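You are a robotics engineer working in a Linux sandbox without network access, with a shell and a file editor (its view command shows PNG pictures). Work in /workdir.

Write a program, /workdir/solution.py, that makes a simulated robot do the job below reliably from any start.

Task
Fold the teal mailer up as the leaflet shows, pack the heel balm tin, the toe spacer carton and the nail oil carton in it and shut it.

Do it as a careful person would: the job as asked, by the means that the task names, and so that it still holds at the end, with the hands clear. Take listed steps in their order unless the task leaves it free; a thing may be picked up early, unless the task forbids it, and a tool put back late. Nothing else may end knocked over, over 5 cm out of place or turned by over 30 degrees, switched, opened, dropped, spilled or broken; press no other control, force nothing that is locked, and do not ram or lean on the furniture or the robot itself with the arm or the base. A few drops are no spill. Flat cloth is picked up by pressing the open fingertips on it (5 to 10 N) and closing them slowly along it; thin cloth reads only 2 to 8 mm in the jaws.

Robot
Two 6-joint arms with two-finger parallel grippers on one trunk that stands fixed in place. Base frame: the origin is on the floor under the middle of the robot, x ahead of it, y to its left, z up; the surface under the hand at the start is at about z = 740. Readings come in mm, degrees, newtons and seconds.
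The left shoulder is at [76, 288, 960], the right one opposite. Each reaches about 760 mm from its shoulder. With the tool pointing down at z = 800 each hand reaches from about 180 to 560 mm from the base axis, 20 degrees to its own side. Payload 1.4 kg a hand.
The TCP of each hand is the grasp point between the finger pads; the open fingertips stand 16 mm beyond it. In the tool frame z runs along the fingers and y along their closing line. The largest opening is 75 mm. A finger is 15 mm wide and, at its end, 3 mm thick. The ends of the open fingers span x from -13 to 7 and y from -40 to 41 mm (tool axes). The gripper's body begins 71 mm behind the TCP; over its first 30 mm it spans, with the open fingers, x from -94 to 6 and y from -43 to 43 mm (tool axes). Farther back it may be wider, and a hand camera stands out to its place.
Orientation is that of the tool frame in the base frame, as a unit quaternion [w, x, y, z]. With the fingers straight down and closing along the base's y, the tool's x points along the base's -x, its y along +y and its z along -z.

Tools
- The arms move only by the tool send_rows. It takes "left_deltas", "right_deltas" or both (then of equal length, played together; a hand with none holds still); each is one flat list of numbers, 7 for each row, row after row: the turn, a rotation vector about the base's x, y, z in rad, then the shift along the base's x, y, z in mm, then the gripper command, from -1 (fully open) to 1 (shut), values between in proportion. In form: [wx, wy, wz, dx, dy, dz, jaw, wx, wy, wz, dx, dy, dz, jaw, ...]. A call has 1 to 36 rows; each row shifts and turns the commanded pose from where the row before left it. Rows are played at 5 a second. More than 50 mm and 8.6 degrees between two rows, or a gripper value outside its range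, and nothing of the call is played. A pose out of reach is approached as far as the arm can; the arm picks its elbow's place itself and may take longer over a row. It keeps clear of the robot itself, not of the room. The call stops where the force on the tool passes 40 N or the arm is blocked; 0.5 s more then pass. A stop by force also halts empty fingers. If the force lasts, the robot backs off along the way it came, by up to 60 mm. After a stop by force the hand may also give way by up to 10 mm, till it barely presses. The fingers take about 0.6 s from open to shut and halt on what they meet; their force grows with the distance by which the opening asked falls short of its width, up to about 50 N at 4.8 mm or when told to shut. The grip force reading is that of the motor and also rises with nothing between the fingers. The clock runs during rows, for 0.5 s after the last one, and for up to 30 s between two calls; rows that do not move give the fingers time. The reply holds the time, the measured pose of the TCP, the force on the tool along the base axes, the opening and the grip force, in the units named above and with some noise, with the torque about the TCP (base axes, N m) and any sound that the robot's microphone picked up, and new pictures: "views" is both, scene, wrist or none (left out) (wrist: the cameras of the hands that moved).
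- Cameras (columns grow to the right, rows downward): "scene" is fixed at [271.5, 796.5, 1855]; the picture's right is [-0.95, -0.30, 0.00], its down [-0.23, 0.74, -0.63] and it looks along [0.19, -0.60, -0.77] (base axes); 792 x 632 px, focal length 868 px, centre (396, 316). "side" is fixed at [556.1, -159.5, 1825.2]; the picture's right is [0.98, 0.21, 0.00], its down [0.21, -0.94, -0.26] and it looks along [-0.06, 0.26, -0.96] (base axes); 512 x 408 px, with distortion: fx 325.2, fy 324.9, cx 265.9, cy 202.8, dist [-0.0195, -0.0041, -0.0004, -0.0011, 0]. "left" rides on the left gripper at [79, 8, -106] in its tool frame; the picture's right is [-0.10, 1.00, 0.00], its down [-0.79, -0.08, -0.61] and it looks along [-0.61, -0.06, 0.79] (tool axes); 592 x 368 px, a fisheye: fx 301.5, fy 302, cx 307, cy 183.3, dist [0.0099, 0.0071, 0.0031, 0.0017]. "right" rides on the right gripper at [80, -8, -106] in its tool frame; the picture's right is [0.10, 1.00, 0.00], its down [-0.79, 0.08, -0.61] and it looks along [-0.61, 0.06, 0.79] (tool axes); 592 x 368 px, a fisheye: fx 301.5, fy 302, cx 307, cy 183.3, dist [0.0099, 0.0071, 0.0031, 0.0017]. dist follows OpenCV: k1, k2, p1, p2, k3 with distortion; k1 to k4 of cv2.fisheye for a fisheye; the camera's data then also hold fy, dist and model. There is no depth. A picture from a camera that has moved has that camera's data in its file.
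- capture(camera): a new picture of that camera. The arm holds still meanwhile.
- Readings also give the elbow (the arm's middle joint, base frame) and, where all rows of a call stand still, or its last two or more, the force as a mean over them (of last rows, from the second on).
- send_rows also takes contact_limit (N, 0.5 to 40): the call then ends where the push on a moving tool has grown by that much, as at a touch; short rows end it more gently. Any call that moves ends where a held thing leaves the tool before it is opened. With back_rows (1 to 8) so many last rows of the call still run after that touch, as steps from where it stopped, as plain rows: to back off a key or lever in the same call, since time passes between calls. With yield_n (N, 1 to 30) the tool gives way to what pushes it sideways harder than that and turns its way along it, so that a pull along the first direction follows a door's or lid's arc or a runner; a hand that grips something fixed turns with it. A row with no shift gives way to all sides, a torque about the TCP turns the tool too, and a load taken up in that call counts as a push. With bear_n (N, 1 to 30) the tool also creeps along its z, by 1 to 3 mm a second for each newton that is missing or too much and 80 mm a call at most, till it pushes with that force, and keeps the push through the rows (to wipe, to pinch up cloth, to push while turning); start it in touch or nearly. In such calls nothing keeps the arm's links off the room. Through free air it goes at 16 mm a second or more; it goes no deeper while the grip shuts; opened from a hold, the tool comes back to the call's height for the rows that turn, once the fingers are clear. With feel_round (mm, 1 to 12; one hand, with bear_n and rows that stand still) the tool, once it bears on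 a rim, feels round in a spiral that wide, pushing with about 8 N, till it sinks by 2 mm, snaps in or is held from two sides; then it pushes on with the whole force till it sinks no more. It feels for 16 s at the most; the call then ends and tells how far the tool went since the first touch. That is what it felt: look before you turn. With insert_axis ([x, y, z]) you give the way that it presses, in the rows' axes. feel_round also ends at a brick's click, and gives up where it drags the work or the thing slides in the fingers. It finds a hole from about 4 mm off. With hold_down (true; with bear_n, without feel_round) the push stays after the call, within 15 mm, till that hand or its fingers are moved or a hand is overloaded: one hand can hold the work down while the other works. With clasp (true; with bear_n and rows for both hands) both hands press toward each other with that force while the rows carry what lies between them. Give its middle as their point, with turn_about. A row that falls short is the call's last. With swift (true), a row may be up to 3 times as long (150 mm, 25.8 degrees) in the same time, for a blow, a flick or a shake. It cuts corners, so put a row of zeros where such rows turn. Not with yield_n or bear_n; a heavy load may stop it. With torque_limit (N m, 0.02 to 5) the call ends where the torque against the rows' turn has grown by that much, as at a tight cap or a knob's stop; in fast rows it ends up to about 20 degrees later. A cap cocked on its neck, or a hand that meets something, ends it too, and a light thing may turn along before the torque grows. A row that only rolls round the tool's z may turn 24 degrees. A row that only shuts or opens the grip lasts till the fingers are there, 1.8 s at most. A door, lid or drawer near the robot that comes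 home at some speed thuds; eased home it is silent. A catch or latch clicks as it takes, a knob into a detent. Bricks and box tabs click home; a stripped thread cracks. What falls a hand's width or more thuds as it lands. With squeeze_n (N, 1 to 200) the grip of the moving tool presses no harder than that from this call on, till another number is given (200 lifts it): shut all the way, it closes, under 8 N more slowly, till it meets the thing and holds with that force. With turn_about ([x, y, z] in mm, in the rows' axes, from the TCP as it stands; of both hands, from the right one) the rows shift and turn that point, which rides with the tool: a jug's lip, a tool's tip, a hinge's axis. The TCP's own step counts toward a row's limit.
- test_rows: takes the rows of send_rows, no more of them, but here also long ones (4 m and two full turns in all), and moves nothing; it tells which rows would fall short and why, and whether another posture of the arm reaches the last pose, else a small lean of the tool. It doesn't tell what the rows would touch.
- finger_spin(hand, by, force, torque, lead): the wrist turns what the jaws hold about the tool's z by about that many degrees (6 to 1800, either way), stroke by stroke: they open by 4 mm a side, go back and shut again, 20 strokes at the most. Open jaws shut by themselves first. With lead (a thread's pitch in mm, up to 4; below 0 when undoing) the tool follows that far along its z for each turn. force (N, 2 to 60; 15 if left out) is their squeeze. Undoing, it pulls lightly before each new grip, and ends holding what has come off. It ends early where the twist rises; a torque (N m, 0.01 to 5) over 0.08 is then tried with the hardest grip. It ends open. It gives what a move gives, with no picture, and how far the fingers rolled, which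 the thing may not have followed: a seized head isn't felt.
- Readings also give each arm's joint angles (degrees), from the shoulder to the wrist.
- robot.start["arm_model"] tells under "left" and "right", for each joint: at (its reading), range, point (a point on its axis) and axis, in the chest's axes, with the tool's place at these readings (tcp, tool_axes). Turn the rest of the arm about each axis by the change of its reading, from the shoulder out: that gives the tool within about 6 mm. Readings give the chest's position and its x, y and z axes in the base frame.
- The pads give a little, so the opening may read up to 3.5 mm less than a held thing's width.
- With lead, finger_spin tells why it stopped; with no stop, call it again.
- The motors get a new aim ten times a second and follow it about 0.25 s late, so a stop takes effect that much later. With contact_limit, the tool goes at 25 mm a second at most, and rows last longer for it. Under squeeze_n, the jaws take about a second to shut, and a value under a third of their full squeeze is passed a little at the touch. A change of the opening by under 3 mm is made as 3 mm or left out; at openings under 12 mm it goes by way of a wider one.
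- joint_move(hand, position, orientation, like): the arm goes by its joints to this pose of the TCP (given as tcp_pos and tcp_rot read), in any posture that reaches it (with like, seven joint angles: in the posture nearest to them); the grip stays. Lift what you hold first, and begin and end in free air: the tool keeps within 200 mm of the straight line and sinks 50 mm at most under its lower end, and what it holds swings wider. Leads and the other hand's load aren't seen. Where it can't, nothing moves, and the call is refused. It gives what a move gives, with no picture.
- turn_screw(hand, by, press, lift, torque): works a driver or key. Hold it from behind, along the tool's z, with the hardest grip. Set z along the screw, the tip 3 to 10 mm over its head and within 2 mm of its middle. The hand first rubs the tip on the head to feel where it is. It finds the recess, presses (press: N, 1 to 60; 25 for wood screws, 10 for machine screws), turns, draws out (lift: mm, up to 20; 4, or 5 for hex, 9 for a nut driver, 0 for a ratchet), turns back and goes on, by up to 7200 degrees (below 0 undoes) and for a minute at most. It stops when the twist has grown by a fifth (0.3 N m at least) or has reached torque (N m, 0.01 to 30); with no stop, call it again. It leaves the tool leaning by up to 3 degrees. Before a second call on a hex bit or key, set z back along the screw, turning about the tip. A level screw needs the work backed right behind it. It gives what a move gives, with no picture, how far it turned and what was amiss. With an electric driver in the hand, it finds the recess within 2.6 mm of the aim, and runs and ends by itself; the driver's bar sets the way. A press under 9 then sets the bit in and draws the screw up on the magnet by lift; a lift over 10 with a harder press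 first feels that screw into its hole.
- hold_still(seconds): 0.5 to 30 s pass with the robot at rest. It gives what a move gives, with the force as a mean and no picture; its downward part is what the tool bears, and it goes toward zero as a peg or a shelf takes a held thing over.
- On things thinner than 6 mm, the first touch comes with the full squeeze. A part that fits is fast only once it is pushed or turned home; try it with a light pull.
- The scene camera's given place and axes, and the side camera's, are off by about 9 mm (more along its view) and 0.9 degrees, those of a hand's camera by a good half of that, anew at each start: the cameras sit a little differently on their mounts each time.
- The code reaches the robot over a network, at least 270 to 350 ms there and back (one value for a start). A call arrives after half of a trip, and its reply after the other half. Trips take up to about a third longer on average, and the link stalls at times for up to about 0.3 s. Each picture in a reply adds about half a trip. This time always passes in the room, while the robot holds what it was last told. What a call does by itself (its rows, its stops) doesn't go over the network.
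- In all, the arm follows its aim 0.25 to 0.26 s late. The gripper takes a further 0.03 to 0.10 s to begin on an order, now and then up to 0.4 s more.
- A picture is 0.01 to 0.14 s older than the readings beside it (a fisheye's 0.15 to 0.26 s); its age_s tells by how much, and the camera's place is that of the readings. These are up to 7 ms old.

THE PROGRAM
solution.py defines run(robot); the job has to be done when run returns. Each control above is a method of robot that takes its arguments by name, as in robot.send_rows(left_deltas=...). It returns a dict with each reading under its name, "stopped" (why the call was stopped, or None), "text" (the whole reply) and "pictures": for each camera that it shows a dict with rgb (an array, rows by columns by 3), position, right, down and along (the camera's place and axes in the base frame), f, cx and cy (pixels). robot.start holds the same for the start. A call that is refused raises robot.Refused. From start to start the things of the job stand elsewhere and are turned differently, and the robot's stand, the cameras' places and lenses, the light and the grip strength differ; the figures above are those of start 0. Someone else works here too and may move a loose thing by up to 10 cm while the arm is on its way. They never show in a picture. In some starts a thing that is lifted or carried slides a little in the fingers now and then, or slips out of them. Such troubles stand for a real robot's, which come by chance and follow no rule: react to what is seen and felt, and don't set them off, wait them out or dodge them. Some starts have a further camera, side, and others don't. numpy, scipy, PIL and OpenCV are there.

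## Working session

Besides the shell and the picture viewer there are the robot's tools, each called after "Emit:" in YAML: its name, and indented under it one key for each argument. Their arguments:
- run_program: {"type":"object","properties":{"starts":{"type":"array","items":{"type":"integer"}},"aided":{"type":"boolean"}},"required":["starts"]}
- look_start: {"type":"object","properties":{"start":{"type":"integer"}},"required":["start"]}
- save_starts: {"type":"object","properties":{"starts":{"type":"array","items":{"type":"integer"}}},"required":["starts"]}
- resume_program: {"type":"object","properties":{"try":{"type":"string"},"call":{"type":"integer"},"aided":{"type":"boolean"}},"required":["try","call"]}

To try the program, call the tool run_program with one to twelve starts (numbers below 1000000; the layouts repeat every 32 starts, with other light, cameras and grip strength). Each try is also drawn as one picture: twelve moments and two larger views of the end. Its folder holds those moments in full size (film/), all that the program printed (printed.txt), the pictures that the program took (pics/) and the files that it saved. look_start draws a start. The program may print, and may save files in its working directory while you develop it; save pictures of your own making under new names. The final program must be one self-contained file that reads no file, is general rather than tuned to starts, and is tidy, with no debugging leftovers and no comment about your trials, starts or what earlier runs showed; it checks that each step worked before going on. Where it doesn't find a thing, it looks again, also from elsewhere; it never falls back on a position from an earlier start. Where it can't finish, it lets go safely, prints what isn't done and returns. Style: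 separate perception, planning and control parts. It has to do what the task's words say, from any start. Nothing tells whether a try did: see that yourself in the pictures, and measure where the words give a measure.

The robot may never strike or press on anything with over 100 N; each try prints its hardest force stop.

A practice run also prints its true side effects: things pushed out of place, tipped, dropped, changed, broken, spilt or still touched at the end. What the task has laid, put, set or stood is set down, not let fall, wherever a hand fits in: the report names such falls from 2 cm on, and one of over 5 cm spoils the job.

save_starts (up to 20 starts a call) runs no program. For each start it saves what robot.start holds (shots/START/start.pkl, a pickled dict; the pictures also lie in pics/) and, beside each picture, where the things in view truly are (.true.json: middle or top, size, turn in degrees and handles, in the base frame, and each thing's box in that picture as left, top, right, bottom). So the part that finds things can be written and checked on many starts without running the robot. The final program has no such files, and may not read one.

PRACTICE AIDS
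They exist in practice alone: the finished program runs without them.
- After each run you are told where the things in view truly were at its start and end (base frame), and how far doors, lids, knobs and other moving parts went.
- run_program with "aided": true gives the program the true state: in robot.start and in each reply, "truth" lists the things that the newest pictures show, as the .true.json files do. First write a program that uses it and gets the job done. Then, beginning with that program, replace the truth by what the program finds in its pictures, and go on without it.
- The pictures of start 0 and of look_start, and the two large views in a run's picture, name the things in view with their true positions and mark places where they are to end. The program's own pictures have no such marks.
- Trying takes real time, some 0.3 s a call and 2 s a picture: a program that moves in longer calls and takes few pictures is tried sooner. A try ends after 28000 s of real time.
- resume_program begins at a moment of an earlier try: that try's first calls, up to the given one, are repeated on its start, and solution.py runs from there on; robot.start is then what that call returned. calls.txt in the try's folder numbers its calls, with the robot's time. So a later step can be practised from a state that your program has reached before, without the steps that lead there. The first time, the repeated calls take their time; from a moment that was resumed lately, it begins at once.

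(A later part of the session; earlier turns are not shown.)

```bash
cd /workdir && cat src/60_control.py
```

```text
# ======================================================================
# Control: the real arms
# ======================================================================

JOINT_FRICTION = vec(.3, .65, .45, .3, .4, .4)           # degrees of lag
FLEX = 0.25                                              # mm per N that the readings don't show
UNREAD_SAGS = (0., 4., 8.)                               # mm that a hand may hang lower than it is thought to
HARDEST_GRIP = 200.
ROWS_PER_CALL = 36
OUT_OF_REACH = re.compile(r'(left|right) hand out of reach.*short by ([\d.]+) mm and ([\d.]+)')


def row_between(last, command):
    p, R, jaw = command
    return np.r_[np.radians(turn_of(R @ last[1].T)), p - last[0], jaw]


def short_of(asked, measured, mm, degrees):
    """The pose that falls short of the one asked by so much, toward the measured one."""
    shift, turn = measured[0] - asked[0], turn_of(measured[1] @ asked[1].T)
    return (asked[0] + shift * mm / max(np.linalg.norm(shift), mm, 1e-6),
            rotation(turn * degrees / max(np.linalg.norm(turn), degrees, 1e-6)) @ asked[1])


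class Hands(Mover):
    """Moves the soft arms along waypoints, making up for friction, load and offsets."""

    def __init__(self, robot, sight):
        super().__init__(Mailer(FOR_SIDE_WALLS.ideal), {}, [])
        self.robot, self.sight, self.reading = robot, sight, robot.start
        self.commanded, self.aim, self.lag, self.trim = {}, {}, {}, {}
        self.clicks, self.touched, self.pictures, self.unsure = 0, False, [], set()
        for hand in SIDE:
            self.start_afresh(hand)

    def first_look(self):
        self.pictures = [Picture(camera, self.reading['pictures'][camera], self.reading) for camera in MOUNT]
        for picture in self.pictures[1:]:
            self.sight.calibrate_mount(picture)
        self.sight.update(self.pictures, self.box, True)
        self.restate()

    def read_pose(self, hand):
        return tool_pose(self.reading, hand)

    def read_joints(self, hand):
        return inverse(hand, *self.read_pose(hand))[0]

    def start_afresh(self, hand):
        """Takes the measured pose for the commanded one."""
        self.commanded[hand] = self.read_pose(hand)
        self.aim[hand] = self.read_joints(hand)
        self.lag[hand], self.trim[hand] = np.zeros(6), np.zeros(6)
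        self.stance[hand] = free_way(hand, self.aim[hand] + self.offsets[hand], self.reading[hand + '_width'])
        self.stance[hand].shut = self.carries(hand)

    def carries(self, hand):
        return hand == 'right' and self.load is not None

    def lose_load(self):
        """An item that has left the fingers is to be looked for under them."""
        if self.load:
            self.load.item.place = self.read_pose('right')[0] * (X + Y)
        self.load = None

    def restate(self):
        """Brings the stances in line with what is now known of the joints' offsets."""
        self.offsets = {hand: joint_offsets(self.sight.mean, hand) for hand in SIDE}
        for hand, way in self.stance.items():
            *_, p, way.R = forward(hand, self.aim[hand] + self.offsets[hand])
            way.at = p + way.R @ way.point

    def command_for(self, hand, q, jaw, push=0.):
        """The pose and grip to command for the arm to get to the true joint angles q."""
        aim = q - self.offsets[hand]
        self.lag[hand] = np.clip(self.lag[hand] + 3. * (aim - self.aim[hand]),
                                 -JOINT_FRICTION, JOINT_FRICTION)
        self.aim[hand] = aim
        asked = np.clip(aim + self.lag[hand] + self.trim[hand] + push, JOINT_LOW + .3, JOINT_HIGH - .3)
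        return *forward(hand, asked)[4:], jaw

    def in_rows(self, commands):
        """Each hand's list of commands, filled in so that one row leads from each to the next."""
        filled, last = {hand: [] for hand in commands}, dict(self.commanded)
        for poses in zip(*commands.values()):
            rows = {hand: row_between(last[hand], pose) for hand, pose in zip(commands, poses)}
            count = 1 + int(max(max(np.linalg.norm(row[:3]) / .146, np.linalg.norm(row[3:6]) / 48.)
                                for row in rows.values()))
            for hand, row in rows.items():
                p, R, *_ = last[hand]
                filled[hand] += [(p + share * row[3:6], rotation(share * np.degrees(row[:3])) @ R, row[6])
                                 for share in np.arange(1., count + 1.) / count]
                last[hand] = filled[hand][-1]
        return filled

    def play(self, commands, options):
        """One call.  Gives how many commands were played, and by how much a hand fell short of the last."""
        rows = {hand: list(map(row_between, [self.commanded[hand]] + poses, poses[:ROWS_PER_CALL]))
                for hand, poses in commands.items()}
        deltas = {hand + '_deltas': np.ravel(rows[hand]).tolist() for hand in rows}
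        try:
            self.reading = self.robot.send_rows(**deltas, views='none', **options)
        except self.robot.Refused as refusal:
            for hand in commands:
                self.start_afresh(hand)
            self.unsure.update(commands)
            raise Trouble(f'the robot refuses a move: {refusal}') from refusal
        text, stopped = self.reading['text'], self.reading['stopped']
        self.clicks += text.count('click')
        short = {hand: (float(mm), float(degrees)) for hand, mm, degrees in OUT_OF_REACH.findall(text)}
        last_row = re.search(r'row (\d+)', text) if stopped or short else None
        count = int(last_row.group(1)) if last_row else ROWS_PER_CALL
        self.commanded.update({hand: poses[:count][-1][:2] for hand, poses in commands.items()})
        for hand in short:
            self.commanded[hand] = short_of(self.commanded[hand], self.read_pose(hand), *short[hand])
        self.unsure.update(SIDE if stopped else short)
        return count, max((mm for mm, _ in short.values()), default=0.)

    def send(self, commands, **options):
        """Plays commands.  A slight shortfall, or card that slides out of the fingers, is no reason to break off."""
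        stops = 0
        while any(commands.values()):
            commands = self.in_rows(commands)
            count, short = self.play(commands, options)
            stopped = self.reading['stopped']
            stops += bool(stopped)
            commands = {hand: poses[count:] for hand, poses in commands.items()}
            serious = stopped and (self.load or 'left the tool' not in stopped)
            if serious or stops > 6 or short > 20.:
                for hand in SIDE if stopped else commands:
                    self.start_afresh(hand)
                if stopped and 'left the tool' in stopped:
                    self.lose_load()
                raise Trouble(f"the {' and '.join(commands)} arm was stopped: {stopped or 'out of reach'}")
            if stopped:
                length = max(map(len, commands.values()))
                again = {hand: [(*self.commanded[hand], self.jaw(hand))] for hand in SIDE}
                commands = {hand: again[hand] + commands.get(hand, again[hand] * length) for hand in SIDE}
                self.commanded = {hand: self.read_pose(hand) for hand in SIDE}

    def move(self, hand, *ways, still=0, squeeze=None, brace=0.):
        """With brace, the other hand meets that share of the level push as it comes."""
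        commands, forces, self.touched = {hand: []}, [], True
        for way in ways:
            track, _ = self.advance(hand, way)
            postures, _ = inverse(hand, track.p, track.R)
            pushes = wind_up(hand, postures, track.point, track.force)
            commands[hand] += [self.command_for(hand, q, self.jaw(hand, opening), push)
                               for q, push, opening in zip(postures, pushes, track.opening)]
            forces += list(track.force)
        if brace:
            other = OTHER[hand]
            way, q = self.stance[other], self.aim[other] + self.offsets[other]
            pushes = wind_up(other, q[None], way.point[None], way.force - brace * np.array(forces) * (X + Y))
            commands[other] = [self.command_for(other, q, self.jaw(other), push) for push in pushes]
        self.send({h: c + c[-1:] * still for h, c in commands.items()},
                  **({'squeeze_n': squeeze} if squeeze else {}))

    def jaw(self, hand, opening=None):
        way = self.stance[hand]
        opening = way.opening if opening is None else opening
        return 1. if way.shut else float(np.clip(1. - 2. * opening / OPEN, -1., 1.))

    def travel(self, hand, goal):
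        """Goes through free air to a full waypoint.  After a stop, that shows what the commanded pose truly is."""
        q_to, _ = inverse(hand, goal.tcp(), goal.R)
        route = free_route(self, hand, self.aim[hand] + self.offsets[hand], q_to,
                           max(goal.opening, self.stance[hand].opening), 45. * bool(self.load))
        self.stance[hand] = goal
        commands = []
        for a, b in zip(route, route[1:]):
            fine = a + np.linspace(0., 1., 9)[:, None] * (b - a)
            *_, p, R = forward(hand, fine)
            count = max(8. * np.linalg.norm(np.diff(p, axis=0), axis=1).max() / 42.,
                        8. * max(np.linalg.norm(turn_of(m)) for m in R[1:] @ transposed(R[:-1])) / 7.6)
            for share in np.arange(1., int(count) + 2.) / (int(count) + 1.):
                commands.append(self.command_for(hand, a + share * (b - a), self.jaw(hand)))
        self.send({hand: commands + commands[-1:] * 2})
        if np.abs(self.aim[hand] - self.read_joints(hand)).max() > 1.5:
            self.send({hand: commands[-1:] * 3})
        if hand in self.unsure and np.linalg.norm(self.shortfall(hand)) > 7.:
            self.commanded[hand] = forward(hand, self.read_joints(hand) + self.lag[hand] + self.trim[hand])[4:]
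            self.send({hand: commands[-1:] * 4})
        self.unsure.discard(hand)
        error = np.clip(self.aim[hand] - self.read_joints(hand), -1.5, 1.5)
        self.trim[hand] += error - np.clip(error, -.3, .3)

    def reach(self, hand, way):
        self.travel(hand, way.following(free_way(hand, PARK, self.stance[hand].opening), self.box.place))

    def is_at(self, hand, q):
        return np.abs(self.aim[hand] + self.offsets[hand] - q).max() < 6.

    def park(self, hand, q=PARK):
        goal = free_way(hand, q, self.stance[hand].opening)
        goal.shut = self.stance[hand].shut
        if not self.is_at(hand, q):
            self.travel(hand, goal)

    def relax(self):
        for hand in sorted(SIDE, key=lambda h: h in self.grips):
            if self.stance[hand].force.any():
                self.move(hand, Way(force=NO_FORCE), still=1)

    def withdraw(self, hand):
        """Lets go of the mailer and backs away; an item stays in the fingers."""
        if self.is_at(hand, PARK):
            return
        width = self.reading[hand + '_width']
        self.grips.pop(hand, None)
        if hand == 'right' and width < 10.:
            self.lose_load()
        if not self.carries(hand) and (width > .3 or self.stance[hand].shut):
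            self.move(hand, Way(opening=np.clip(width + 12., 26., OPEN), shut=False, rows=4))
        back_away(self, **tune(self, back_away, [dict(hand=hand)], trials=40)[0])

    def shortfall(self, hand):
        """From where the hand's tool point truly is to where it is to be."""
        way = self.stance[hand]
        *_, p, R = forward(hand, self.read_joints(hand) + self.offsets[hand])
        return way.at - (p + R @ way.point - FLEX * way.force)

    def measured(self, hand):
        """Where the tool point has got to, in the mailer's frame."""
        return self.here(hand)[0] - self.shortfall(hand) @ frame_of(self.box.place)[0]

    def width(self, hand, _):
        return self.reading[hand + '_width']

    def push_home(self, hand, direction, most=14.):
        """Pushes harder until the tool point has got as far as it is to go in this direction."""
        turn, _ = frame_of(self.box.place)
        for _ in range(7):
            missing = self.shortfall(hand) @ turn @ direction
            force = self.stance[hand].force @ turn
            if missing < 1. or force @ direction >= most:
                break
            self.move(hand, Way(force=force + direction * min(0.4 * missing + .3, 3.)), still=1)

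    def check_down(self, hand, name, tolerance):
        missing = -self.shortfall(hand)[2]
        if missing > tolerance:
            raise Trouble(f'{name} stops {missing:.0f} mm short')

    def until_clicks(self, count, attempts):
        """Hands out the attempts until so many clicks have been heard since the last time."""
        for attempt in attempts:
            if self.clicks >= count:
                break
            yield attempt
        if self.clicks < count:
            raise Trouble('the tabs do not click home')
        self.clicks = 0

    def check_grip(self, hand, low, high):
        width = self.reading[hand + '_width']
        if not low <= width <= high:
            raise Trouble(f'the {hand} fingers stand {width:.0f} mm apart, not {low:.0f} to {high:.0f}')

    def imagine(self, folds):
        pass

    def photograph(self, *cameras):
        return [Picture(camera, self.robot.capture(camera=camera)['pictures'][camera], self.reading)
                for camera in cameras]

    def observe(self, *hands):
        """Takes new pictures and finds the mailer in them; tells whether they show it."""
        self.pictures = self.photograph('scene', *hands)
        seen = self.sight.update(self.pictures, self.box, self.touched)
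        self.touched = not seen
        self.restate()
        return seen

    def look(self, hand):
        """The last look before a hand touches the mailer, if need be with the other hand's camera too."""
        expected = self.box.place
        if not (self.observe(hand) or self.observe(*SIDE)):
            raise Trouble('the mailer is not seen')
        check_unmoved('mailer', [expected], self.box.place, 25., 10.)

    def look_at(self, item):
        """The last look before the right hand takes an item; the mailer's walls hide one that lies in it."""
        if self.box.holds(item):
            within = self.box.relative(item.place)
            self.look('right')
            item.place = self.box.absolute(within)
            return
        pictures = self.photograph('right')
        self.sight.prepare(pictures)
        self.restate()
        place, agreement = max((find_thing(pictures, self.sight.mean, item.laid(item.roll, item.bottom + sag),
                                           [item.place], 10., 6. * (not item.round)) for sag in UNREAD_SAGS),
                               key=lambda fit: fit[1])
        if agreement < .2:
            raise Trouble(f'the {item.name} is not where it was')
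        expected = item.place, item.from_close_by
        item.place = item.from_close_by = place
        check_unmoved(item.name, expected, place, 18., 180. if item.round else 16.)


def check_unmoved(name, expected, found, shift, turn):
    """A thing has to be found near one of the places at which it is expected."""
    off = found - np.array(expected)
    if ((np.linalg.norm(off[:, :2], axis=1) > shift) | (np.abs(wrap(off[:, 2])) > turn)).all():
        raise Trouble(f'the {name} has moved')
```

```bash
cd /workdir && cat src/30_mailer.py && cat mk.sh final.sh && ls dev
```

```text
# ======================================================================
# Model of the mailer
# ======================================================================

CARD = 2.8
HALF_DEPTH, HALF_WIDTH, WALL = 61.5, 103., 63.2
FLANK = {1: 'left', -1: 'right'}


class Panel:
    """A flat part of the blank; it folds up about a crease on its parent."""

    def __init__(self, name, parent, crease, inward, corners):
        self.name, self.parent = name, parent
        self.crease = vec(*crease, 0.)
        self.inward = inward
        self.axis = np.cross(Z, heading(inward))
        self.corners = np.c_[np.array(corners, float), np.zeros(len(corners))]


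def blank_panels():
    def mirrored(corners):
        return [(u, -v) for u, v in corners[::-1]]

    def rectangle(u0, u1, v0, v1):
        return [(u0, v0), (u1, v0), (u1, v1), (u0, v1)]

    rounded = [(283 + 18 * cos(a), 69.5 + 18 * sin(a)) for a in (0, 45, 90)]
    ear = [(64.5, 99.8), (122.7, 99.8), (120.5, 134), (106.5, 158), (68, 158), (64.5, 154)]
    wing = [(128, 91.8), (236, 91.8), (218, 146.5), (178, 146.5), (158, 134), (140, 119), (130, 104)]
    inner = [(-58.5, 173.1), (58.5, 173.1), (55.5, 234.7), (-55.5, 234.7)]
    panels = [
        Panel('base', None, (0, 0), 0, rectangle(-61.5, 61.5, -103, 103)),
        Panel('front', 'base', (-61.5, 0), 0, rectangle(-124.7, -61.5, -99.8, 99.8)),
        Panel('back', 'base', (61.5, 0), 180, rectangle(61.5, 124.7, -99.8, 99.8)),
        Panel('lid', 'back', (124.7, 0), 180, rectangle(124.7, 244, -91.8, 91.8)),
        Panel('tuck', 'lid', (244, 0), 180, [(244, -87.5)] + mirrored(rounded) + rounded + [(244, 87.5)])]
    for s, flank in FLANK.items():
        for name, parent, v, corners in (
                ('front ear', 'front', 99.8, [(-u, v) for u, v in ear[::-1]]),
                ('back ear', 'back', 99.8, ear),
                ('outer', 'base', 103., rectangle(-62.5, 62.5, 103, 166.4)),
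                ('top', flank + ' outer', 166.4, rectangle(-58.5, 58.5, 166.4, 173.1)),
                ('inner', flank + ' top', 173.1, inner),
                ('wing', 'lid', 91.8, wing)):
            panels.append(Panel(f'{flank} {name}', parent, (0, s * v), -90 * s,
                                corners if s > 0 else mirrored(corners)))
    return panels


PANELS = blank_panels()
INDEX = {panel.name: i for i, panel in enumerate(PANELS)}


def panel_borders():
    """Outward normals and offsets of the borders of each panel, padded to eight."""
    normals, offsets = np.zeros((len(PANELS), 8, 3)), np.zeros((len(PANELS), 8))
    for i, panel in enumerate(PANELS):
        n = unit(np.cross(np.roll(panel.corners, -1, 0) - panel.corners, Z))
        normals[i, :len(n)], offsets[i, :len(n)] = n, (n * panel.corners).sum(1)
    return normals, offsets


BORDER_NORMALS, BORDER_OFFSETS = panel_borders()


def panel_frames(angles):
    """Rotation and shift of each panel in the mailer's frame, for (stacks of) crease angles."""
    R = np.zeros(angles.shape + (3, 3))
    p = np.zeros(angles.shape + (3,))
    R[..., 0, :, :], p[..., 0, :] = np.eye(3), CARD / 2 * Z
    for i, panel in enumerate(PANELS[1:], 1):
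        axis = int(np.argmax(np.abs(panel.axis)))
        fold = axis_rotation(axis, angles[..., i] * panel.axis[axis])
        up = INDEX[panel.parent]
        R[..., i, :, :] = R[..., up, :, :] @ fold
        p[..., i, :] = p[..., up, :] + apply(R[..., up, :, :], panel.crease - fold @ panel.crease)
    return R, p


def offsets_from_panels(points, frames):
    """How far points (n, m, 3) lie beside each panel, and how far before its inner face."""
    R, p = frames
    planes = np.concatenate([BORDER_NORMALS @ transposed(R), R[..., None, :, 2]], 2)
    offsets = apply(planes, p)
    offsets[..., :8] += BORDER_OFFSETS
    n = len(points)
    heights = planes.reshape(n, -1, 3).astype('f') @ transposed(points).astype('f')
    heights = heights.reshape(n, len(PANELS), 9, -1) - offsets[..., None].astype('f')
    return np.maximum(heights[:, :, :8].max(2), 0.), heights[:, :, 8]


class Mailer:
    """Where the mailer stands, (x, y, yaw), and how far each crease is folded."""

    def __init__(self, place, angles=None, locked=()):
        self.place = np.array(place, float)
        self.angles = np.zeros(len(PANELS)) if angles is None else np.array(angles, float)
        self.locked = dict(locked)

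    def __getitem__(self, name):
        return self.angles[INDEX[name]]

    def __setitem__(self, name, angle):
        self.angles[INDEX[name]] = angle

    def moved(self, place):
        return Mailer(place, self.angles, self.locked)

    def folded(self, folds):
        other = self.moved(self.place)
        for name, angle in folds.items():
            other[name] = angle
        return other

    def lock(self, folds):
        """Notes that tabs now keep these creases at these angles."""
        self.locked.update(folds)
        self.angles = self.folded(folds).angles

    def relative(self, place):
        """A place on the table in the mailer's frame."""
        return (place - self.place) @ rz(self.place[2])

    def absolute(self, place):
        return self.place + rz(self.place[2]) @ place

    def holds(self, thing):
        return bool((np.abs(self.relative(thing.place)[:2]) < (HALF_DEPTH - 10., HALF_WIDTH - 15.)).all())

    def in_line(self, name):
        """A panel and those of its flaps that are not yet folded."""
        return [name] + [p.name for p in PANELS if p.parent == name and abs(self[p.name]) < 20.]

    def on_panel(self, name, u, v):
        """A point of the flat blank as it now stands, and the way that folds its panel on."""
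        R, p = panel_frames(self.angles)
        i = INDEX[name]
        return R[i] @ vec(u, v, 0.) + p[i], R[i][:, 2]

    def outlines(self):
        """The corners of each panel in the robot's frame."""
        R, p = panel_frames(self.angles)
        turn, origin = frame_of(self.place)
        return [(panel.corners @ R[i].T + p[i]) @ turn.T + origin for i, panel in enumerate(PANELS)]


# usage: sh mk.sh 'python settings'
cd /workdir; cat src/[0-8]*.py dev/harness.py | sed 's/^        if fit.agreement < .45:/        self.fit = fit\n&/' > solution.py; printf '%s\n' "$1" >> solution.py; python3 -c "exec(open('solution.py').read())"
cd /workdir; python3 - <<'P'
import glob
parts=[open(f).read().strip('\n') for f in sorted(glob.glob('src/*.py'))]
open('solution.py','w').write('\n\n\n'.join(parts)+'\n')
exec(open('solution.py').read())
P
L.py
angles.py
bare.py
boardmoves.py
body.py
calls.py
cam.py
ctl0.py
dry.py
drydrop.py
drypack.py
e1.py
e10.py
e11.py
e12.py
e13.py
e14.py
e15.py
e16.py
e17.py
e18.py
e19.py
e2.py
e20.py
e3.py
e4.py
e5.py
e6.py
e7.py
e8.py
e9.py
fake.py
fitplate.py
geo.py
harness.py
harness_old.py
holdstat.py
hpic.py
inbox.py
inbox2.py
kin.py
lay.py
lib0.py
liftstat.py
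lookatstat.py
maps.py
model0.py
mont.py
off.py
packs.py
peek.py
peeks.sh
pic.py
pic2.py
pickroom.py
prep.txt
prys.py
purple.py
purple2.py
pv.py
refind.py
refit.py
relook.py
rl.py
runlib.py
sheet.py
shortstat.py
slips.py
sub.py
t.py
t1.py
t2.py
tinfit.py
top.py
viz.py
wingstat.py
x_items.py
x_lidmap.py
x_pin.py
x_pry.py
x_pry2.py
x_pry3.py
x_pry4.py
zfit.py
```

```bash
cd /workdir && cat src/50_plan.py
```

```text
# ======================================================================
# Planning: hand poses, rehearsal of a move, choice of its postures
# ======================================================================

PARK = vec(-25, 5, 90, 82, 65, -30)
ANYHOW, FROM_OUTSIDE, WITH_PALM = 1, 2, 3


class Trouble(Exception):
    """A step did not go as it should."""


class Way:
    """A waypoint: the tool's `point` is to be `at` a place, with axes R.

    What is left out stays as it was.  `force` is the push that the hand is to
    exert, `shut` tells the fingers to squeeze (`opening` is then what they are
    expected to reach), `touch` tells which panels the fingers may lie
    against, and how, and `folds` the crease angles that are expected there.
    """

    KEPT = ('at', 'R', 'point', 'opening', 'shut', 'force', 'touch')

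    def __init__(self, at=None, R=None, point=None, opening=None, shut=None, force=None,
                 touch=None, folds=None, place=None, frame=None, step=25., turn=6., rows=1):
        self.at, self.R, self.point, self.opening = at, R, point, opening
        self.shut, self.force, self.touch = shut, force, touch
        self.folds, self.place, self.frame = folds or {}, place, frame
        self.step, self.turn, self.rows = step, turn, rows

    def following(self, last, place):
        """This waypoint in the robot's frame, filled in from the one before."""
        turn, origin = frame_of(place if self.frame is None else self.frame)
        full = Way(step=self.step, turn=self.turn, rows=self.rows)
        for key in self.KEPT:
            value = getattr(self, key)
            if value is None:
                value = getattr(last, key)
            elif key in ('at', 'R', 'force'):
                value = turn @ value + (origin if key == 'at' else 0.)
            setattr(full, key, value)
        return full

    def tcp(self):
        return self.at - self.R @ self.point


def free_way(hand, q, opening):
    *_, p, R = forward(hand, q)
    return Way(p + R @ TIP, R, TIP, opening, False, np.zeros(3), {})


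class Track:
    """The poses on the way from one full waypoint to the next."""

    def __init__(self, a, b, coarse=False):
        swing = turn_of(b.R @ a.R.T)
        length, angle = np.linalg.norm(b.at - a.at), np.linalg.norm(swing)
        if coarse:
            count = max(length / 30., angle / 15., 1.)
        else:
            count = max(length / b.step, angle / b.turn, np.linalg.norm(b.force - a.force) / 3.,
                        b.rows)
        self.share = share = np.arange(1., np.ceil(count) + 1.) / np.ceil(count)
        self.R = np.array([rotation(swing * t) @ a.R for t in share])
        self.point, self.force = self.between(a.point, b.point), self.between(a.force, b.force)
        self.p = self.between(a.at, b.at) - apply(self.R, self.point)
        self.opening = self.between(a.opening, b.opening)

    def between(self, a, b):
        return a + np.multiply.outer(self.share, b - a)


class Item:
    """A thing on the table.  Its long side lies along its yaw; once handled, it may have rolled about that side."""

    def __init__(self, name, colour, size, squeeze=None):
        self.name, self.colour, self.size, self.squeeze = name, colour, vec(*size), squeeze
        self.place = self.from_close_by = np.zeros(3)
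        self.disc, self.handled = size[0] == size[1], False
        self.lay(0, 0.)

    def lay(self, roll, bottom):
        length, width, height = np.abs(rx(roll) @ self.size)
        self.roll, self.round = roll, self.disc and roll % 180 == 0
        self.flips = range(0, 360, 30 if self.round else 180)
        self.half, self.height, self.bottom, self.top = vec(length, width) / 2, height, bottom, bottom + height

    def laid(self, roll, bottom):
        item = copy.copy(self)
        item.lay(roll, bottom)
        return item

    def gap(self, points):
        turn, origin = frame_of(self.place)
        local = (points - origin) @ turn
        beside = np.maximum(np.abs(local[..., :2]) - self.half, 0.)
        return np.sqrt((beside ** 2).sum(-1) + np.maximum(local[..., 2] - self.top, 0.) ** 2)


def room_around(balls, places, frames, blocks, touch=None):
    """Room between an arm and each of: mailer, table, other things, trunk; per posture.

    Toward the fingertips less room is asked for, and none at the tips themselves.
    """
    turn = rz(places[:, 2])
    local = (balls[:, :-5] - np.c_[places[:, :2], np.full(len(places), TABLE_Z)][:, None]) @ turn
    beside, before = offsets_from_panels(local, frames)
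    gaps = np.hypot(beside, before) - CARD / 2 - RADII[:-5]
    if touch is not None:
        pose, panel = np.nonzero(touch)
        behind = np.where((beside[pose, panel] < 1.) & (touch[pose, panel] == FROM_OUTSIDE)[:, None],
                          7. - before[pose, panel] - RADII[:-5], 99.)
        may_touch = np.where((touch[pose, panel] == WITH_PALM)[:, None], IS_HAND[:-5], IS_FINGER[:-5])
        gaps[pose, panel] = np.where(may_touch, behind, gaps[pose, panel])
    counted = FROM_TIP[:-5] > 10.
    scale = np.clip(FROM_TIP[:-5] / 50., 0.25, 1.)
    near = [gaps.min(1), local[..., 2] - RADII[:-5], np.full(local.shape[:2], 99.)]
    for block in blocks:
        near[2] = np.minimum(near[2], block.gap(balls[:, :-5]) - RADII[:-5])
    return np.c_[np.stack([(g / scale)[:, counted].min(1) for g in near], 1),
                 gap_to_trunk(balls).min(1)]


class Mover:
    """What rehearsing a move and making it have in common."""

    def __init__(self, box, stance, blocks):
        self.box, self.stance, self.blocks = box, stance, blocks
        self.grips, self.load, self.offsets = {}, None, {hand: np.zeros(6) for hand in SIDE}

    def advance(self, hand, way, coarse=False):
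        """Takes over a waypoint; gives the track to it and the mailer as it was before."""
        before = self.box.folded({})
        if way.place is not None:
            self.box.place = np.array(way.place, float)
        for name, angle in way.folds.items():
            self.box[name] = angle
        last, self.stance[hand] = self.stance[hand], way.following(self.stance[hand], self.box.place)
        return Track(last, self.stance[hand], coarse), before

    def here(self, hand):
        """Place of the hand's tool point and its axes, in the mailer's frame."""
        turn, origin = frame_of(self.box.place)
        return (self.stance[hand].at - origin) @ turn, turn.T @ self.stance[hand].R


class Rehearsal(Mover):
    """Goes through a move in thought and tells how much room it leaves."""

    def __init__(self, start):
        super().__init__(start.box.folded({}), dict(start.stance), list(start.blocks))
        self.grips, self.load, self.offsets, self.samples = dict(start.grips), start.load, start.offsets, []

    def note(self, places, angles, moving=None, track=None):
        sample, n = {'places': places, 'angles': angles}, len(places)
        for hand, way in self.stance.items():
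            touch = np.zeros((n, len(PANELS)), int)
            for name, how in way.touch.items():
                touch[:, INDEX[name]] = how
            if hand == moving:
                sample[hand] = track.p, track.R, track.opening, track.point, track.force, touch
            else:
                standing = way.tcp(), way.R, way.opening, way.point, way.force
                sample[hand] = *(np.array([part] * n, float) for part in standing), touch
        self.samples.append(sample)

    def reach(self, hand, way):
        self.stance[hand] = way.following(free_way(hand, PARK, self.stance[hand].opening), self.box.place)
        self.imagine({})

    def move(self, hand, *ways, **_):
        for way in ways:
            track, before = self.advance(hand, way, coarse=True)
            self.note(track.between(before.place, self.box.place),
                      track.between(before.angles, self.box.angles), hand, track)

    def park(self, hand):
        self.stance[hand] = free_way(hand, PARK, self.stance[hand].opening)

    def imagine(self, folds):
        """Also asks for room with the creases at these angles."""
        self.note(self.box.place[None].copy(), self.box.folded(folds).angles[None])

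    def look(self, *_, **__):
        pass

    def look_at(self, _):
        pass

    def measured(self, hand):
        return self.here(hand)[0]

    def width(self, _, expected):
        return expected

    def push_home(self, *_, **__):
        pass

    def check_down(self, *_):
        pass

    def until_clicks(self, _, attempts):
        return attempts[:1]

    def check_grip(self, *_, **__):
        pass

    def margins(self):
        """For each pose: the room of each arm (limits, four kinds of gap), then between the arms."""
        places, angles = (np.concatenate([s[key] for s in self.samples]) for key in ('places', 'angles'))
        frames = panel_frames(angles)
        columns, commanded = [], []
        for hand in SIDE:
            p, R, opening, point, force, touch = map(np.concatenate, zip(*(s[hand] for s in self.samples)))
            q, margin = inverse(hand, p, R)
            balls = arm_balls(hand, q, opening) + (p - forward(hand, q)[4])[:, None]
            room = room_around(balls, places, frames, self.blocks, touch)
            asked = q - self.offsets[hand]
            hard = np.linalg.norm(force, axis=1) > 5.
            if hard.any():
                asked[hard] += wind_up(hand, q[hard], point[hard], force[hard])
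            commanded.append(arm_balls(hand, asked, opening))
            room[:, -1] = gap_to_trunk(commanded[-1]).min(1)
            margin = np.minimum(margin, np.minimum(asked - JOINT_LOW, JOINT_HIGH - asked).min(1))
            columns += [2. * margin[:, None], room]
        return np.hstack(columns + [gap_between_arms(*commanded)[:, None]])


def tunable(**limits):
    """Marks a move whose named arguments may be chosen: (least, usual, most) for each."""
    def mark(move):
        move.limits = limits
        return move
    return mark


def rate(start, move, choice):
    """A smooth measure of the room that a move leaves, and the least room."""
    rehearsal = Rehearsal(start)
    move(rehearsal, **choice)
    margins = rehearsal.margins()
    least = margins.min()
    return least - 4. * np.log(np.exp((least - margins) / 4.).sum(1).mean()), least


def tune(start, move, options, enough=10., trials=160):
    """The arguments for a move, near to those of one of the options, that leave room; and that room."""
    random = np.random.default_rng(0)
    names = list(move.limits)
    low, usual, high = np.array([move.limits[name] for name in names], float).reshape(-1, 3).T
    rated = []
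    for option in options:
        choice = {**dict(zip(names, usual)), **option}
        rated.append((*rate(start, move, choice), choice))
        if rated[-1][1] >= enough:
            return choice, rated[-1][1]
    best = None
    for score, least, choice in sorted(rated, key=lambda r: -r[0])[:3]:
        values = first = vec(*(choice[name] for name in names))
        spread = 0.08
        for _ in range(trials if names else 0):
            change = random.normal(0., spread, len(names)) * (high - low)
            if random.random() < .2:
                change = (first - values) * random.random()
            varied = np.clip(values + change * (random.random(len(names)) < 0.4), low, high)
            trial = {**choice, **dict(zip(names, varied))}
            new_score, new_least = rate(start, move, trial)
            new_score -= 8. * (((varied - first) / (high - low)) ** 2).sum()
            spread = np.clip(spread * (1.3 if new_score > score else 0.96), 0.02, 0.2)
            if new_score > score:
                score, least, choice, values = new_score, new_least, trial, varied
            if least >= enough:
                return choice, least
        if best is None or least > best[1]:
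            best = choice, least
    return best


def free_route(start, hand, q_from, q_to, opening, bulk):
    """Postures by which an arm gets through free air from one posture to another."""
    other = start.stance[OTHER[hand]]
    other_balls = arm_balls(OTHER[hand], inverse(OTHER[hand], other.tcp(), other.R)[0][None],
                            vec(other.opening))
    R, p = panel_frames(start.box.angles)

    def room(q):
        n = len(q)
        balls = arm_balls(hand, q, np.full(n, opening))
        frames = np.broadcast_to(R, (n,) + R.shape), np.broadcast_to(p, (n,) + p.shape)
        around = room_around(balls, np.tile(start.box.place, (n, 1)), frames, start.blocks)
        tips = balls[:, FROM_TIP < 1.]
        turn, origin = frame_of(start.box.place)
        beside = np.hypot(*offsets_from_panels((tips - origin) @ turn, frames)).min((1, 2)) - bulk
        return np.c_[around, tips[..., 2].min(1) - TABLE_Z - bulk, beside, gap_between_arms(balls, other_balls)].min(1)

    def is_free(i, j):
        share = np.linspace(0., 1., int(cost[i, j] / 15.) + 2)
        need = np.minimum(own[i] - 4. + .1 * share * cost[i, j], own[j] - 4. + .1 * (1. - share) * cost[i, j])
        return (room(nodes[i] + share[:, None] * (nodes[j] - nodes[i])) >= np.minimum(need, asked)).all()

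    random = np.random.default_rng(0)
    for asked in (25., 12., 4., 2., -8.):
        nodes = np.vstack([q_from, q_to, postures_around(hand, q_from, q_to, random)])
        own, tcp = room(nodes), forward(hand, nodes)[4]
        cost = np.linalg.norm(tcp[:, None] - tcp, axis=2) + 3. * np.abs(nodes[:, None] - nodes).max(2) + 30.
        unfit, checked = np.nonzero(own[2:] < min(asked, own[:2].min() + 10.))[0] + 2, set()
        cost[unfit] = cost[:, unfit] = np.inf
        while route := shortest_route(cost):
            for i, j in set(zip(route, route[1:])) - checked:
                checked.add((i, j))
                if not is_free(i, j):
                    cost[i, j] = cost[j, i] = np.inf
                    break
            else:
                return nodes[route]
    raise Trouble(f'the {hand} arm finds no free way')


def postures_around(hand, q_from, q_to, random):
    """Postures that may serve as stages on an arm's way."""
    postures = [PARK]
    for q in (q_from, q_to, (q_from + q_to) / 2):
        *_, tcp, axes = forward(hand, q)
        home = unit(shoulder(hand) - tcp)
        shifts = [60 * Z, 120 * Z, 190 * Z, -60 * axes[:, 2], -120 * axes[:, 2],
                  50 * home + 20 * Z, 100 * home + 50 * Z]
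        shifts += list(random.normal(0., 70., (14, 3)) + 70 * Z)
        lifted, margin = inverse(hand, tcp + np.array(shifts), np.tile(axes, (len(shifts), 1, 1)))
        postures += list(lifted[margin > 3.]) + [q - vec(0., rise, 0., 0., 0., 0.) for rise in (8., 18.)]
        postures += [(q + PARK) / 2 + random.normal(0., 10., 6) for _ in range(4)]
    return np.clip(postures, JOINT_LOW + 2., JOINT_HIGH - 2.)


def shortest_route(cost):
    """Cheapest chain of nodes from node 0 to node 1, or None."""
    total, came_from = cost[0].copy(), np.zeros(len(cost), int)
    total[0] = 0.
    for _ in range(4):
        via = total[:, None] + cost
        better = via.min(0) < total
        came_from[better], total[better] = via.argmin(0)[better], via.min(0)[better]
    if not np.isfinite(total[1]):
        return None
    route = [1]
    while route[-1]:
        route.append(int(came_from[route[-1]]))
    return route[::-1]
```

```bash
cd /workdir && cat dev/harness.py && cat dev/wingstat.py && cat dev/pic.py dev/pic2.py && grep -n "class Fork" -A32 src/55_moves.py && grep -n "def rest_after" -A6 src/*.py && grep -n "def lift_off" -A10 src/*.py
```

```text
# ---- dev harness (appended to src) ----
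import pickle, os, time, traceback, copy
np.set_printoptions(precision=1,suppress=True,linewidth=200)
TRUTH_NAME={'front':'front wall','back':'back wall','lid':'lid','tuck':'tuck'}
for _f in ('left','right'):
    TRUTH_NAME.update({f'{_f} front ear':f'{_f} front ear',f'{_f} back ear':f'{_f} back ear',f'{_f} outer':f'{_f} outer wall',f'{_f} top':f'{_f} wall top',f'{_f} inner':f'{_f} inner wall',f'{_f} wing':f'{_f} lid wing'})
SHORT={n:''.join(w[0] for w in n.split()).upper() if ' ' in n else n[:2] for n in INDEX}
def truth_of(things):
    T={}
    for t in things: T.setdefault(t['name'],t)
    ang={n:T['teal mailer '+k]['now'] for n,k in TRUTH_NAME.items() if 'teal mailer '+k in T and 'now' in T['teal mailer '+k]}
    for k in T:
        if k.startswith('teal mailer tuck'): ang['tuck']=T[k]['now']
    place=None
    if 'teal mailer' in T:
        m=T['teal mailer']; A=[(0,0)];B=[m['centre'][:2]]
        for k,uv in (('front wall',(-61.5,0)),('back wall',(61.5,0)),('left outer wall',(0,103)),('right outer wall',(0,-103))):
            if 'teal mailer '+k in T: A.append(uv);B.append(T['teal mailer '+k]['pivot'][:2])
        A=np.array(A,float);B=np.array(B,float); yaw=m['yaw']+90.
        if len(A)>=4:
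            a=A-A.mean(0);b=B-B.mean(0); y2=np.degrees(np.arctan2((a[:,0]*b[:,1]-a[:,1]*b[:,0]).sum(),(a*b).sum()))
            yaw=yaw+np.clip(wrap(y2-yaw),-.5,.5)
        c=B.mean(0)-rz(yaw)[:2,:2]@A.mean(0); place=vec(*c,wrap(yaw))
    return place,ang,T
DIG=0; THR=3
def fmt(ang,all=False): return ' '.join(f'{SHORT[n]}={a:.{DIG}f}' for n,a in ang.items() if all or abs(a)>1.5)

import io, builtins
LOG=[]
def log(*a): LOG.append(' '.join(map(str,a)))
def print(*a):
    log(*a)
    if not (DROP and str(a[0]).startswith('pack the')): builtins.print(*a)
def ints(v): return '['+' '.join(f'{x:.0f}' for x in v)+']'
class Recorder:
    def __init__(s,robot,first): s.robot=robot; s.start=robot.start; s.calls=first; s.log=[]; s.Refused=robot.Refused; s.truth=[]
    def __getattr__(s,name):
        f=getattr(s.robot,name)
        def g(*a,**k):
            r=f(*a,**k); s.calls+=1
            s.log.append((s.calls,name,k,{x:y for x,y in r.items() if x!='pictures'},list(r.get('pictures',{}))))
            extra=[l for l in r.get('text','').split('\n') if not re.match(r'(time_s|left_|right_|chest|right joints|left joints|stops so far)',l)]
            if any(extra) and name in('send_rows','hold_still'): log('   TEXT',s.calls,str(extra)[:230])
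            if r.get('pictures'): s.truth=list(r.get('truth',[]))+s.truth
            return r
        return g
class DevHands(Hands):
    def note(s,hand,tag):
        T,o=frame_of(s.box.place)
        log(f'      ~{s.robot.calls} {tag} {hand[0]} at',ints(s.here(hand)[0]),'short',ints(s.shortfall(hand)@T),'w',s.reading[hand+'_width'])
    def move(s,hand,*ways,**k):
        snap=SNAP.get(CUR[0])
        if snap and SPLIT and len(ways)>1:
            for w in ways: s.move(hand,w,**k)
            return
        try: super().move(hand,*ways,**k)
        finally: s.note(hand,'move')
        if snap: s.photograph(*snap); s.compare('peek')
    def travel(s,hand,goal):
        s.travelling=True
        try: super().travel(hand,goal)
        finally: s.travelling=False; s.note(hand,'travel')
    def send(s,commands,**o):
        if DROP and s.load and 'right' in commands and DROPS[s.load.item.name]<DROP:
            c=commands['right']; L=s.load
            if not hasattr(L,'left'): L.left=int(np.random.default_rng(int(1000*s.reading['time_s'])).uniform(*DROPAT))
            k=L.left; L.left-=len(c)
            if k<len(c):
                DROPS[L.item.name]+=1; log(f'   DROP {L.item.name} row {k}/{len(c)}'); c=c+c[-1:]*3
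                try: super().send({'right':c[:k]+[(p,R,1-2*min(L.width+10,75)/75) for p,R,_ in c[k:k+3]]})
                except Trouble: pass
                s.lose_load(); s.start_afresh('right'); raise Trouble('test drop')
        super().send(commands,**o)
    def photograph(s,*c): s.robot.truth=[]; return super().photograph(*c)
    def compare(s,tag,before=None):
        place,ang,T=truth_of(s.robot.truth); b=s.box
        if place is None: return log(f'   [{s.robot.calls}] {tag}',ints(b.place),' '.join(f'{SHORT[n]}={b[n]:.0f}' for n in INDEX if before is None or abs(b[n]-before[INDEX[n]])>4))
        e=b.place-place; e[2]=wrap(e[2]); tilt=T['teal mailer'].get('tilt'); last=s.__dict__.setdefault('lastT',{})
        log(f'   [{s.robot.calls}] {tag}',ints(place),'err',ints(e),' '.join(f'{SHORT[n]}={a:.0f}({b[n]-a:+.0f})' for n,a in ang.items() if abs(a-last.get(n,0))>THR or (abs(b[n]-a)>6 and tag!='peek')),f'TILT {tilt}' if tilt else '')
        last.update({n:a for n,a in ang.items() if abs(a-last.get(n,0))>THR})
    def observe(s,*hands):
        before=s.sight.mean[ANGLES].copy(); exp=s.box.place.copy(); pre=_dumps(({k:v for k,v in s.sight.__dict__.items() if k!='fit'},s.box,s.touched,{k:v for k,v in s.reading.items() if k not in('pictures','truth')}))
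        seen=s.seen=super().observe(*hands); LOOKS[s.robot.calls]=pre; d=s.box.place-exp
        s.compare('look '+''.join(h[0] for h in hands)+f' {s.sight.fit.agreement:.2f}'+('' if seen else ' UNSEEN')+(' moved'+ints(d) if np.abs(d).max()>6 else ''),before); return seen
    def item_err(s,item,tag):
        T=truth_of(s.robot.truth)[2].get(item.name)
        FINDS.append((s.robot.calls,tag,item.name,item.place.copy(),(item.roll,item.bottom,item.handled),s.sight.mean.copy(),{k:v for k,v in s.reading.items() if k not in('pictures','truth')},T))
        log(f'   [{s.robot.calls}] {tag} {item.name[:4]}',ints(item.place),f'roll {item.roll} bot {item.bottom:.0f} q '+' '.join(f'{q:.2f}' for q in LASTQ[-4 if item.handled and tag!='look_at' else -1:]),*(['true',ints(T['centre']),T['yaw'],'tilt',T.get('tilt')] if T else []))
    def look_at(s,item):
        try: super().look_at(item)
        finally: s.item_err(item,'look_at')
LASTQ=[0]; _find_thing=find_thing
def find_thing(*a,**k):
    r=_find_thing(*a,**k); LASTQ.append(r[1]); return r
class Enough(Exception): pass
class DevJob(Job):
    def mark(s):
        m=s.m; MARKS[m.robot.calls]=_dumps(s)
    def steps(s):
        skip=bool(FROM)
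        for name,done,advance in super().steps():
            skip=skip and not name.startswith(FROM)
            if skip: continue
            def go(name=name,advance=advance):
                s.mark()
                if STOP and name.startswith(STOP): raise Enough()
                s.count[name]+=1
                if s.count[name]>MAXTRY: raise Enough()
                if not s.m.__dict__.get('seen',True): raise Enough()
                log(f'# {name} @{s.m.robot.calls} t={s.m.reading["time_s"]:.0f} real={time.time()-T0:.0f}'); advance()
            yield name,done,go
    def spot(s,item,*a,**k):
        r=super().spot(item,*a,**k); s.m.item_err(item,f'spot {r}'); return r
    def find_board(s,*a):
        super().find_board(*a); T=truth_of(s.m.robot.truth)[2].get('order board'); log(f'   board',ints(s.board.place),f'q {LASTQ[-1]:.2f}',*([ints(T['centre']),T['yaw']] if T else []))
    def attempt(s,move,options,least):
        c,room=tune(s.m,move,options); r=Rehearsal(s.m); move(r,**c); M=r.margins(); i=M.min(0).argmin()
        log(f' = {move.__name__} {COLS[i]}={room:.0f}@{M[:,i].argmin()}/{len(M)}{"" if room>=least else " REFUSED"}',' '.join(f'{k}={v:.0f}' if not isinstance(v,str) else v for k,v in c.items() if isinstance(v,(float,int,str,np.floating)))[:110],ints(c['route'][-1]) if len(c.get('route',())) else '')
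        CUR[0]=move.__name__
        try:
            if room>=least: move(s.m,**c)
        finally: CUR[0]=None
        return room>=least
COLS=['Lik','Lbox','Ltab','Lblk','Ltrunk','Rik','Rbox','Rtab','Rblk','Rtrunk','arms']
DROP=0; DROPAT=(5,26); DROPS=collections.Counter(); FINDS=[]; MARKS={}; LOOKS={}; CUR=[None]; SNAP={}; SPLIT=False; STOP=None; FROM=None; MAXTRY=7; T0=time.time(); RESUME=None
def _dumps(o):
    import sys,types
    mod=sys.modules.setdefault('solmod',types.ModuleType('solmod'))
    for k,v in list(globals().items()):
        if isinstance(v,(type,types.FunctionType)) and getattr(v,'__module__',None) in (globals().get('__name__'),'solmod','builtins',None) and getattr(v,'__qualname__','')==k:
            v.__module__='solmod'; setattr(mod,k,v)
    return pickle.dumps(o)
DevHands.__getstate__=lambda s:{**{k:v for k,v in s.__dict__.items() if k not in('robot','pictures')},'reading':{k:v for k,v in s.reading.items() if k not in('pictures','truth')}}
Sight.__getstate__=lambda s:{k:v for k,v in s.__dict__.items() if k!='fit'}
def run(robot):
    global T0; T0=time.time(); LOG.clear(); MARKS.clear(); LOOKS.clear()
    rec=Recorder(robot,RESUME[1] if RESUME else 0); job=None
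    try:
        if RESUME:
            d=[x for x in os.listdir('/workdir/runs') if x.startswith(RESUME[0])][0]; _dumps(0)
            MARKS.update({k:v for k,v in pickle.load(open(f'/workdir/runs/{d}/marks.pkl','rb')).items() if k<=RESUME[1]})
            job=pickle.loads(MARKS[RESUME[1]]); job.m.robot=rec; job.count.clear(); job.m.observe(*SIDE)
            if 'prepare' in globals(): prepare(job)
        else:
            m=DevHands(rec,Sight()); m.first_look(); job=DevJob(m)
        print('UNDONE',job.work()[:1])
    except Enough: print('stopped')
    except Exception: print(traceback.format_exc()[-900:])
    finally:
        print('wall',time.strftime('%H:%M:%S',time.gmtime(T0)),time.strftime('%H:%M:%S',time.gmtime()),'calls',rec.calls,'time',job and job.m.reading['time_s'],'real',round(time.time()-T0))
        for n,o in (('finds',FINDS),('marks',MARKS),('looks',LOOKS),('log',rec.log)): pickle.dump(o,open(n+'.pkl','wb'))
        open('trace.txt','w').write('\n'.join(LOG)+'\n')
import glob,re,sys
for g in sys.argv[1:]:
  for f in sorted(glob.glob(f'/workdir/runs/{g}_start*/trace.txt')):
    t=open(f).read()
    if '= fold_wing' not in t and '= lead_tuck' not in t: continue
    out=[]
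    for blk in re.split(r'\n(?=# )',t):
        m=re.search(r'\n = (fold_wing|fold_tuck|lead_tuck_in|press_lid|\w*wing\w*) (?!.*REFUSED)',blk)
        if not m: continue
        looks=re.findall(r'look lr .*',blk)
        vals=re.findall(r'\b(LW|RW|tu|li)=(-?\d+)\(([-+]\d+)\)',looks[-1]) if looks else []
        out.append({'fold_wing':'W','fold_tuck':'T','lead_tuck_in':'L','press_lid':'P'}.get(m.group(1),m.group(1))+':'+','.join(f'{a}{b}({c})' for a,b,c in vals))
    print(f.split('/')[-2].replace('start',''),' '.join(out))
# pic.py RUN cols scale crop(x0,y0,x1,y1 or -) calls...
import sys; sys.path.insert(0,'/workdir/dev')
from runlib import *
log=load_log(sys.argv[1]); cols,sc=int(sys.argv[2]),float(sys.argv[3]); crop=None if sys.argv[4]=='-' else [int(x) for x in sys.argv[4].split(',')]
ims=[]
for c in sys.argv[5:]:
    e=next(e for e in log if e[0]>=int(c) and e[4])
    for cam,f in e[4].items():
        im=cv2.imread(f)
        if crop and cam=='scene': im=im[crop[1]:crop[3],crop[0]:crop[2]]
        k=sc if cam=='scene' or not crop else (crop[3]-crop[1])*sc/im.shape[0]
        im=cv2.resize(im,None,fx=k,fy=k,interpolation=cv2.INTER_AREA if k<1 else cv2.INTER_CUBIC); cv2.putText(im,str(e[0]),(3,14),0,.5,(0,0,255),1); ims.append(im)
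rows=[ims[i:i+cols] for i in range(0,len(ims),cols)]
rows=[np.hstack([cv2.copyMakeBorder(i,0,max(j.shape[0] for j in r)-i.shape[0],0,2,0) for i in r]) for r in rows]
W=max(r.shape[1] for r in rows); cv2.imwrite('/workdir/v/a.png',np.vstack([cv2.copyMakeBorder(r,0,2,0,W-r.shape[1],0) for r in rows]))
# pic2.py RUNDIR cols height nums...
import cv2,glob,numpy as np,sys
d,cols,h=sys.argv[1],int(sys.argv[2]),int(sys.argv[3])
ims=[]
for n in sys.argv[4:]:
    f=glob.glob(f'/workdir/runs/{d}/pics/{int(n):03d}_*.png')[0]; i=cv2.imread(f)
    i=cv2.resize(i,None,fx=h/i.shape[0],fy=h/i.shape[0],interpolation=cv2.INTER_AREA); cv2.putText(i,n,(3,14),0,.5,(0,0,255),1); ims.append(i)
rows=[np.hstack(ims[i:i+cols]) for i in range(0,len(ims),cols)]
W=max(r.shape[1] for r in rows); cv2.imwrite('/workdir/v/a.png',np.vstack([cv2.copyMakeBorder(r,0,2,0,W-r.shape[1],0) for r in rows]))
30:class Fork:
31-    """The two fingers astride a panel's free edge, closing across its crease.
32-
33-    The outer finger is the one beyond the edge.  `camera` (1 or -1) is the side
34-    of the hand's camera and `lean` the hand's lean along the crease, toward it.
35-    """
36-
37-    def __init__(self, name, camera, lean, along):
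38-        panel = PANELS[INDEX[name]]
39-        self.name, self.azimuth, self.camera, self.lean = name, panel.inward, camera, lean
40-        self.inward = heading(panel.inward)
41-        self.crease = panel.crease + along * panel.axis + CARD / 2 * Z
42-        self.length = ((panel.crease - panel.corners) @ self.inward).max()
43-
44-    def axes(self, tilt):
45-        """The hand leans outward, over the free edge, by tilt."""
46-        return (rz(self.azimuth) @ ry(-tilt) @ rx(-self.camera * self.lean)
47-                @ rz(180. + 90. * self.camera) @ DOWN)
48-
49-    def outer(self, opening):
50-        return vec(.5 + 6.5 * np.tanh(self.lean / 5.), -self.camera * opening / 2, 16.)
51-
52-    def inner(self, opening):
53-        return self.outer(-opening)
54-
55-    def ray(self, angle):
56-        return sin(angle) * Z - cos(angle) * self.inward
57-
58-    def on_panel(self, angle, radius):
59-        return self.crease + radius * self.ray(angle)
60-
61-
62-def press_down(m, hand, spot, R, opening, force):
src/55_moves.py:9:def rest_after(angle):
src/55_moves.py-10-    """Where a crease comes to rest after it was folded this far."""
src/55_moves.py-11-    return max(0.56 * (angle - 7.), 0.)
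src/55_moves.py-12-
src/55_moves.py-13-
src/55_moves.py-14-def posture(lean_u, lean_v, camera):
src/55_moves.py-15-    """Tool axes: the hand leans over the mailer by these angles, its camera toward an azimuth."""
src/55_moves.py:219:def lift_off(m, hand, distance=40.):
src/55_moves.py-220-    at, R = m.here(hand)
src/55_moves.py-221-    m.move(hand, Way(force=NO_FORCE), Way(at + 10 * Z, step=10.), Way(at + 10 * Z - distance * R[:, 2]))
src/55_moves.py-222-
src/55_moves.py-223-
src/55_moves.py-224-@tunable(back=(0, 50, 60), up=(0, 20, 70))
src/55_moves.py-225-def back_away(m, hand, back, up):
src/55_moves.py-226-    at, R = m.here(hand)
src/55_moves.py-227-    m.move(hand, Way(at + up * Z - back * R[:, 2], step=15.))
src/55_moves.py-228-
src/55_moves.py-229-
```

```bash
cd /workdir && ls runs | tail -40 && ls runs/091_start222 runs/090_start222 && cat runs/090_start222/printed.txt | tail -30
```

```text
083_start170
083_start174
083_start177
083_start180
083_start181
083_start182
083_start186
084_start177
085_start177
086_start182
087_start182
088_start182
089_start204
089_start205
089_start206
089_start207
089_start208
089_start209
089_start210
089_start211
089_start212
089_start213
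089_start214
089_start215
090_start216
090_start217
090_start218
090_start219
090_start220
090_start221
090_start222
090_start223
090_start224
090_start225
090_start226
090_start227
091_start222
091_start223
091_start225
092_start222
runs/090_start222:
calls.txt
film
film.png
pics
printed.txt
solution.py

runs/091_start222:
calls.txt
film
film.png
finds.pkl
log.pkl
looks.pkl
marks.pkl
pics
printed.txt
solution.py
trace.txt
Not done: shut the lid
```

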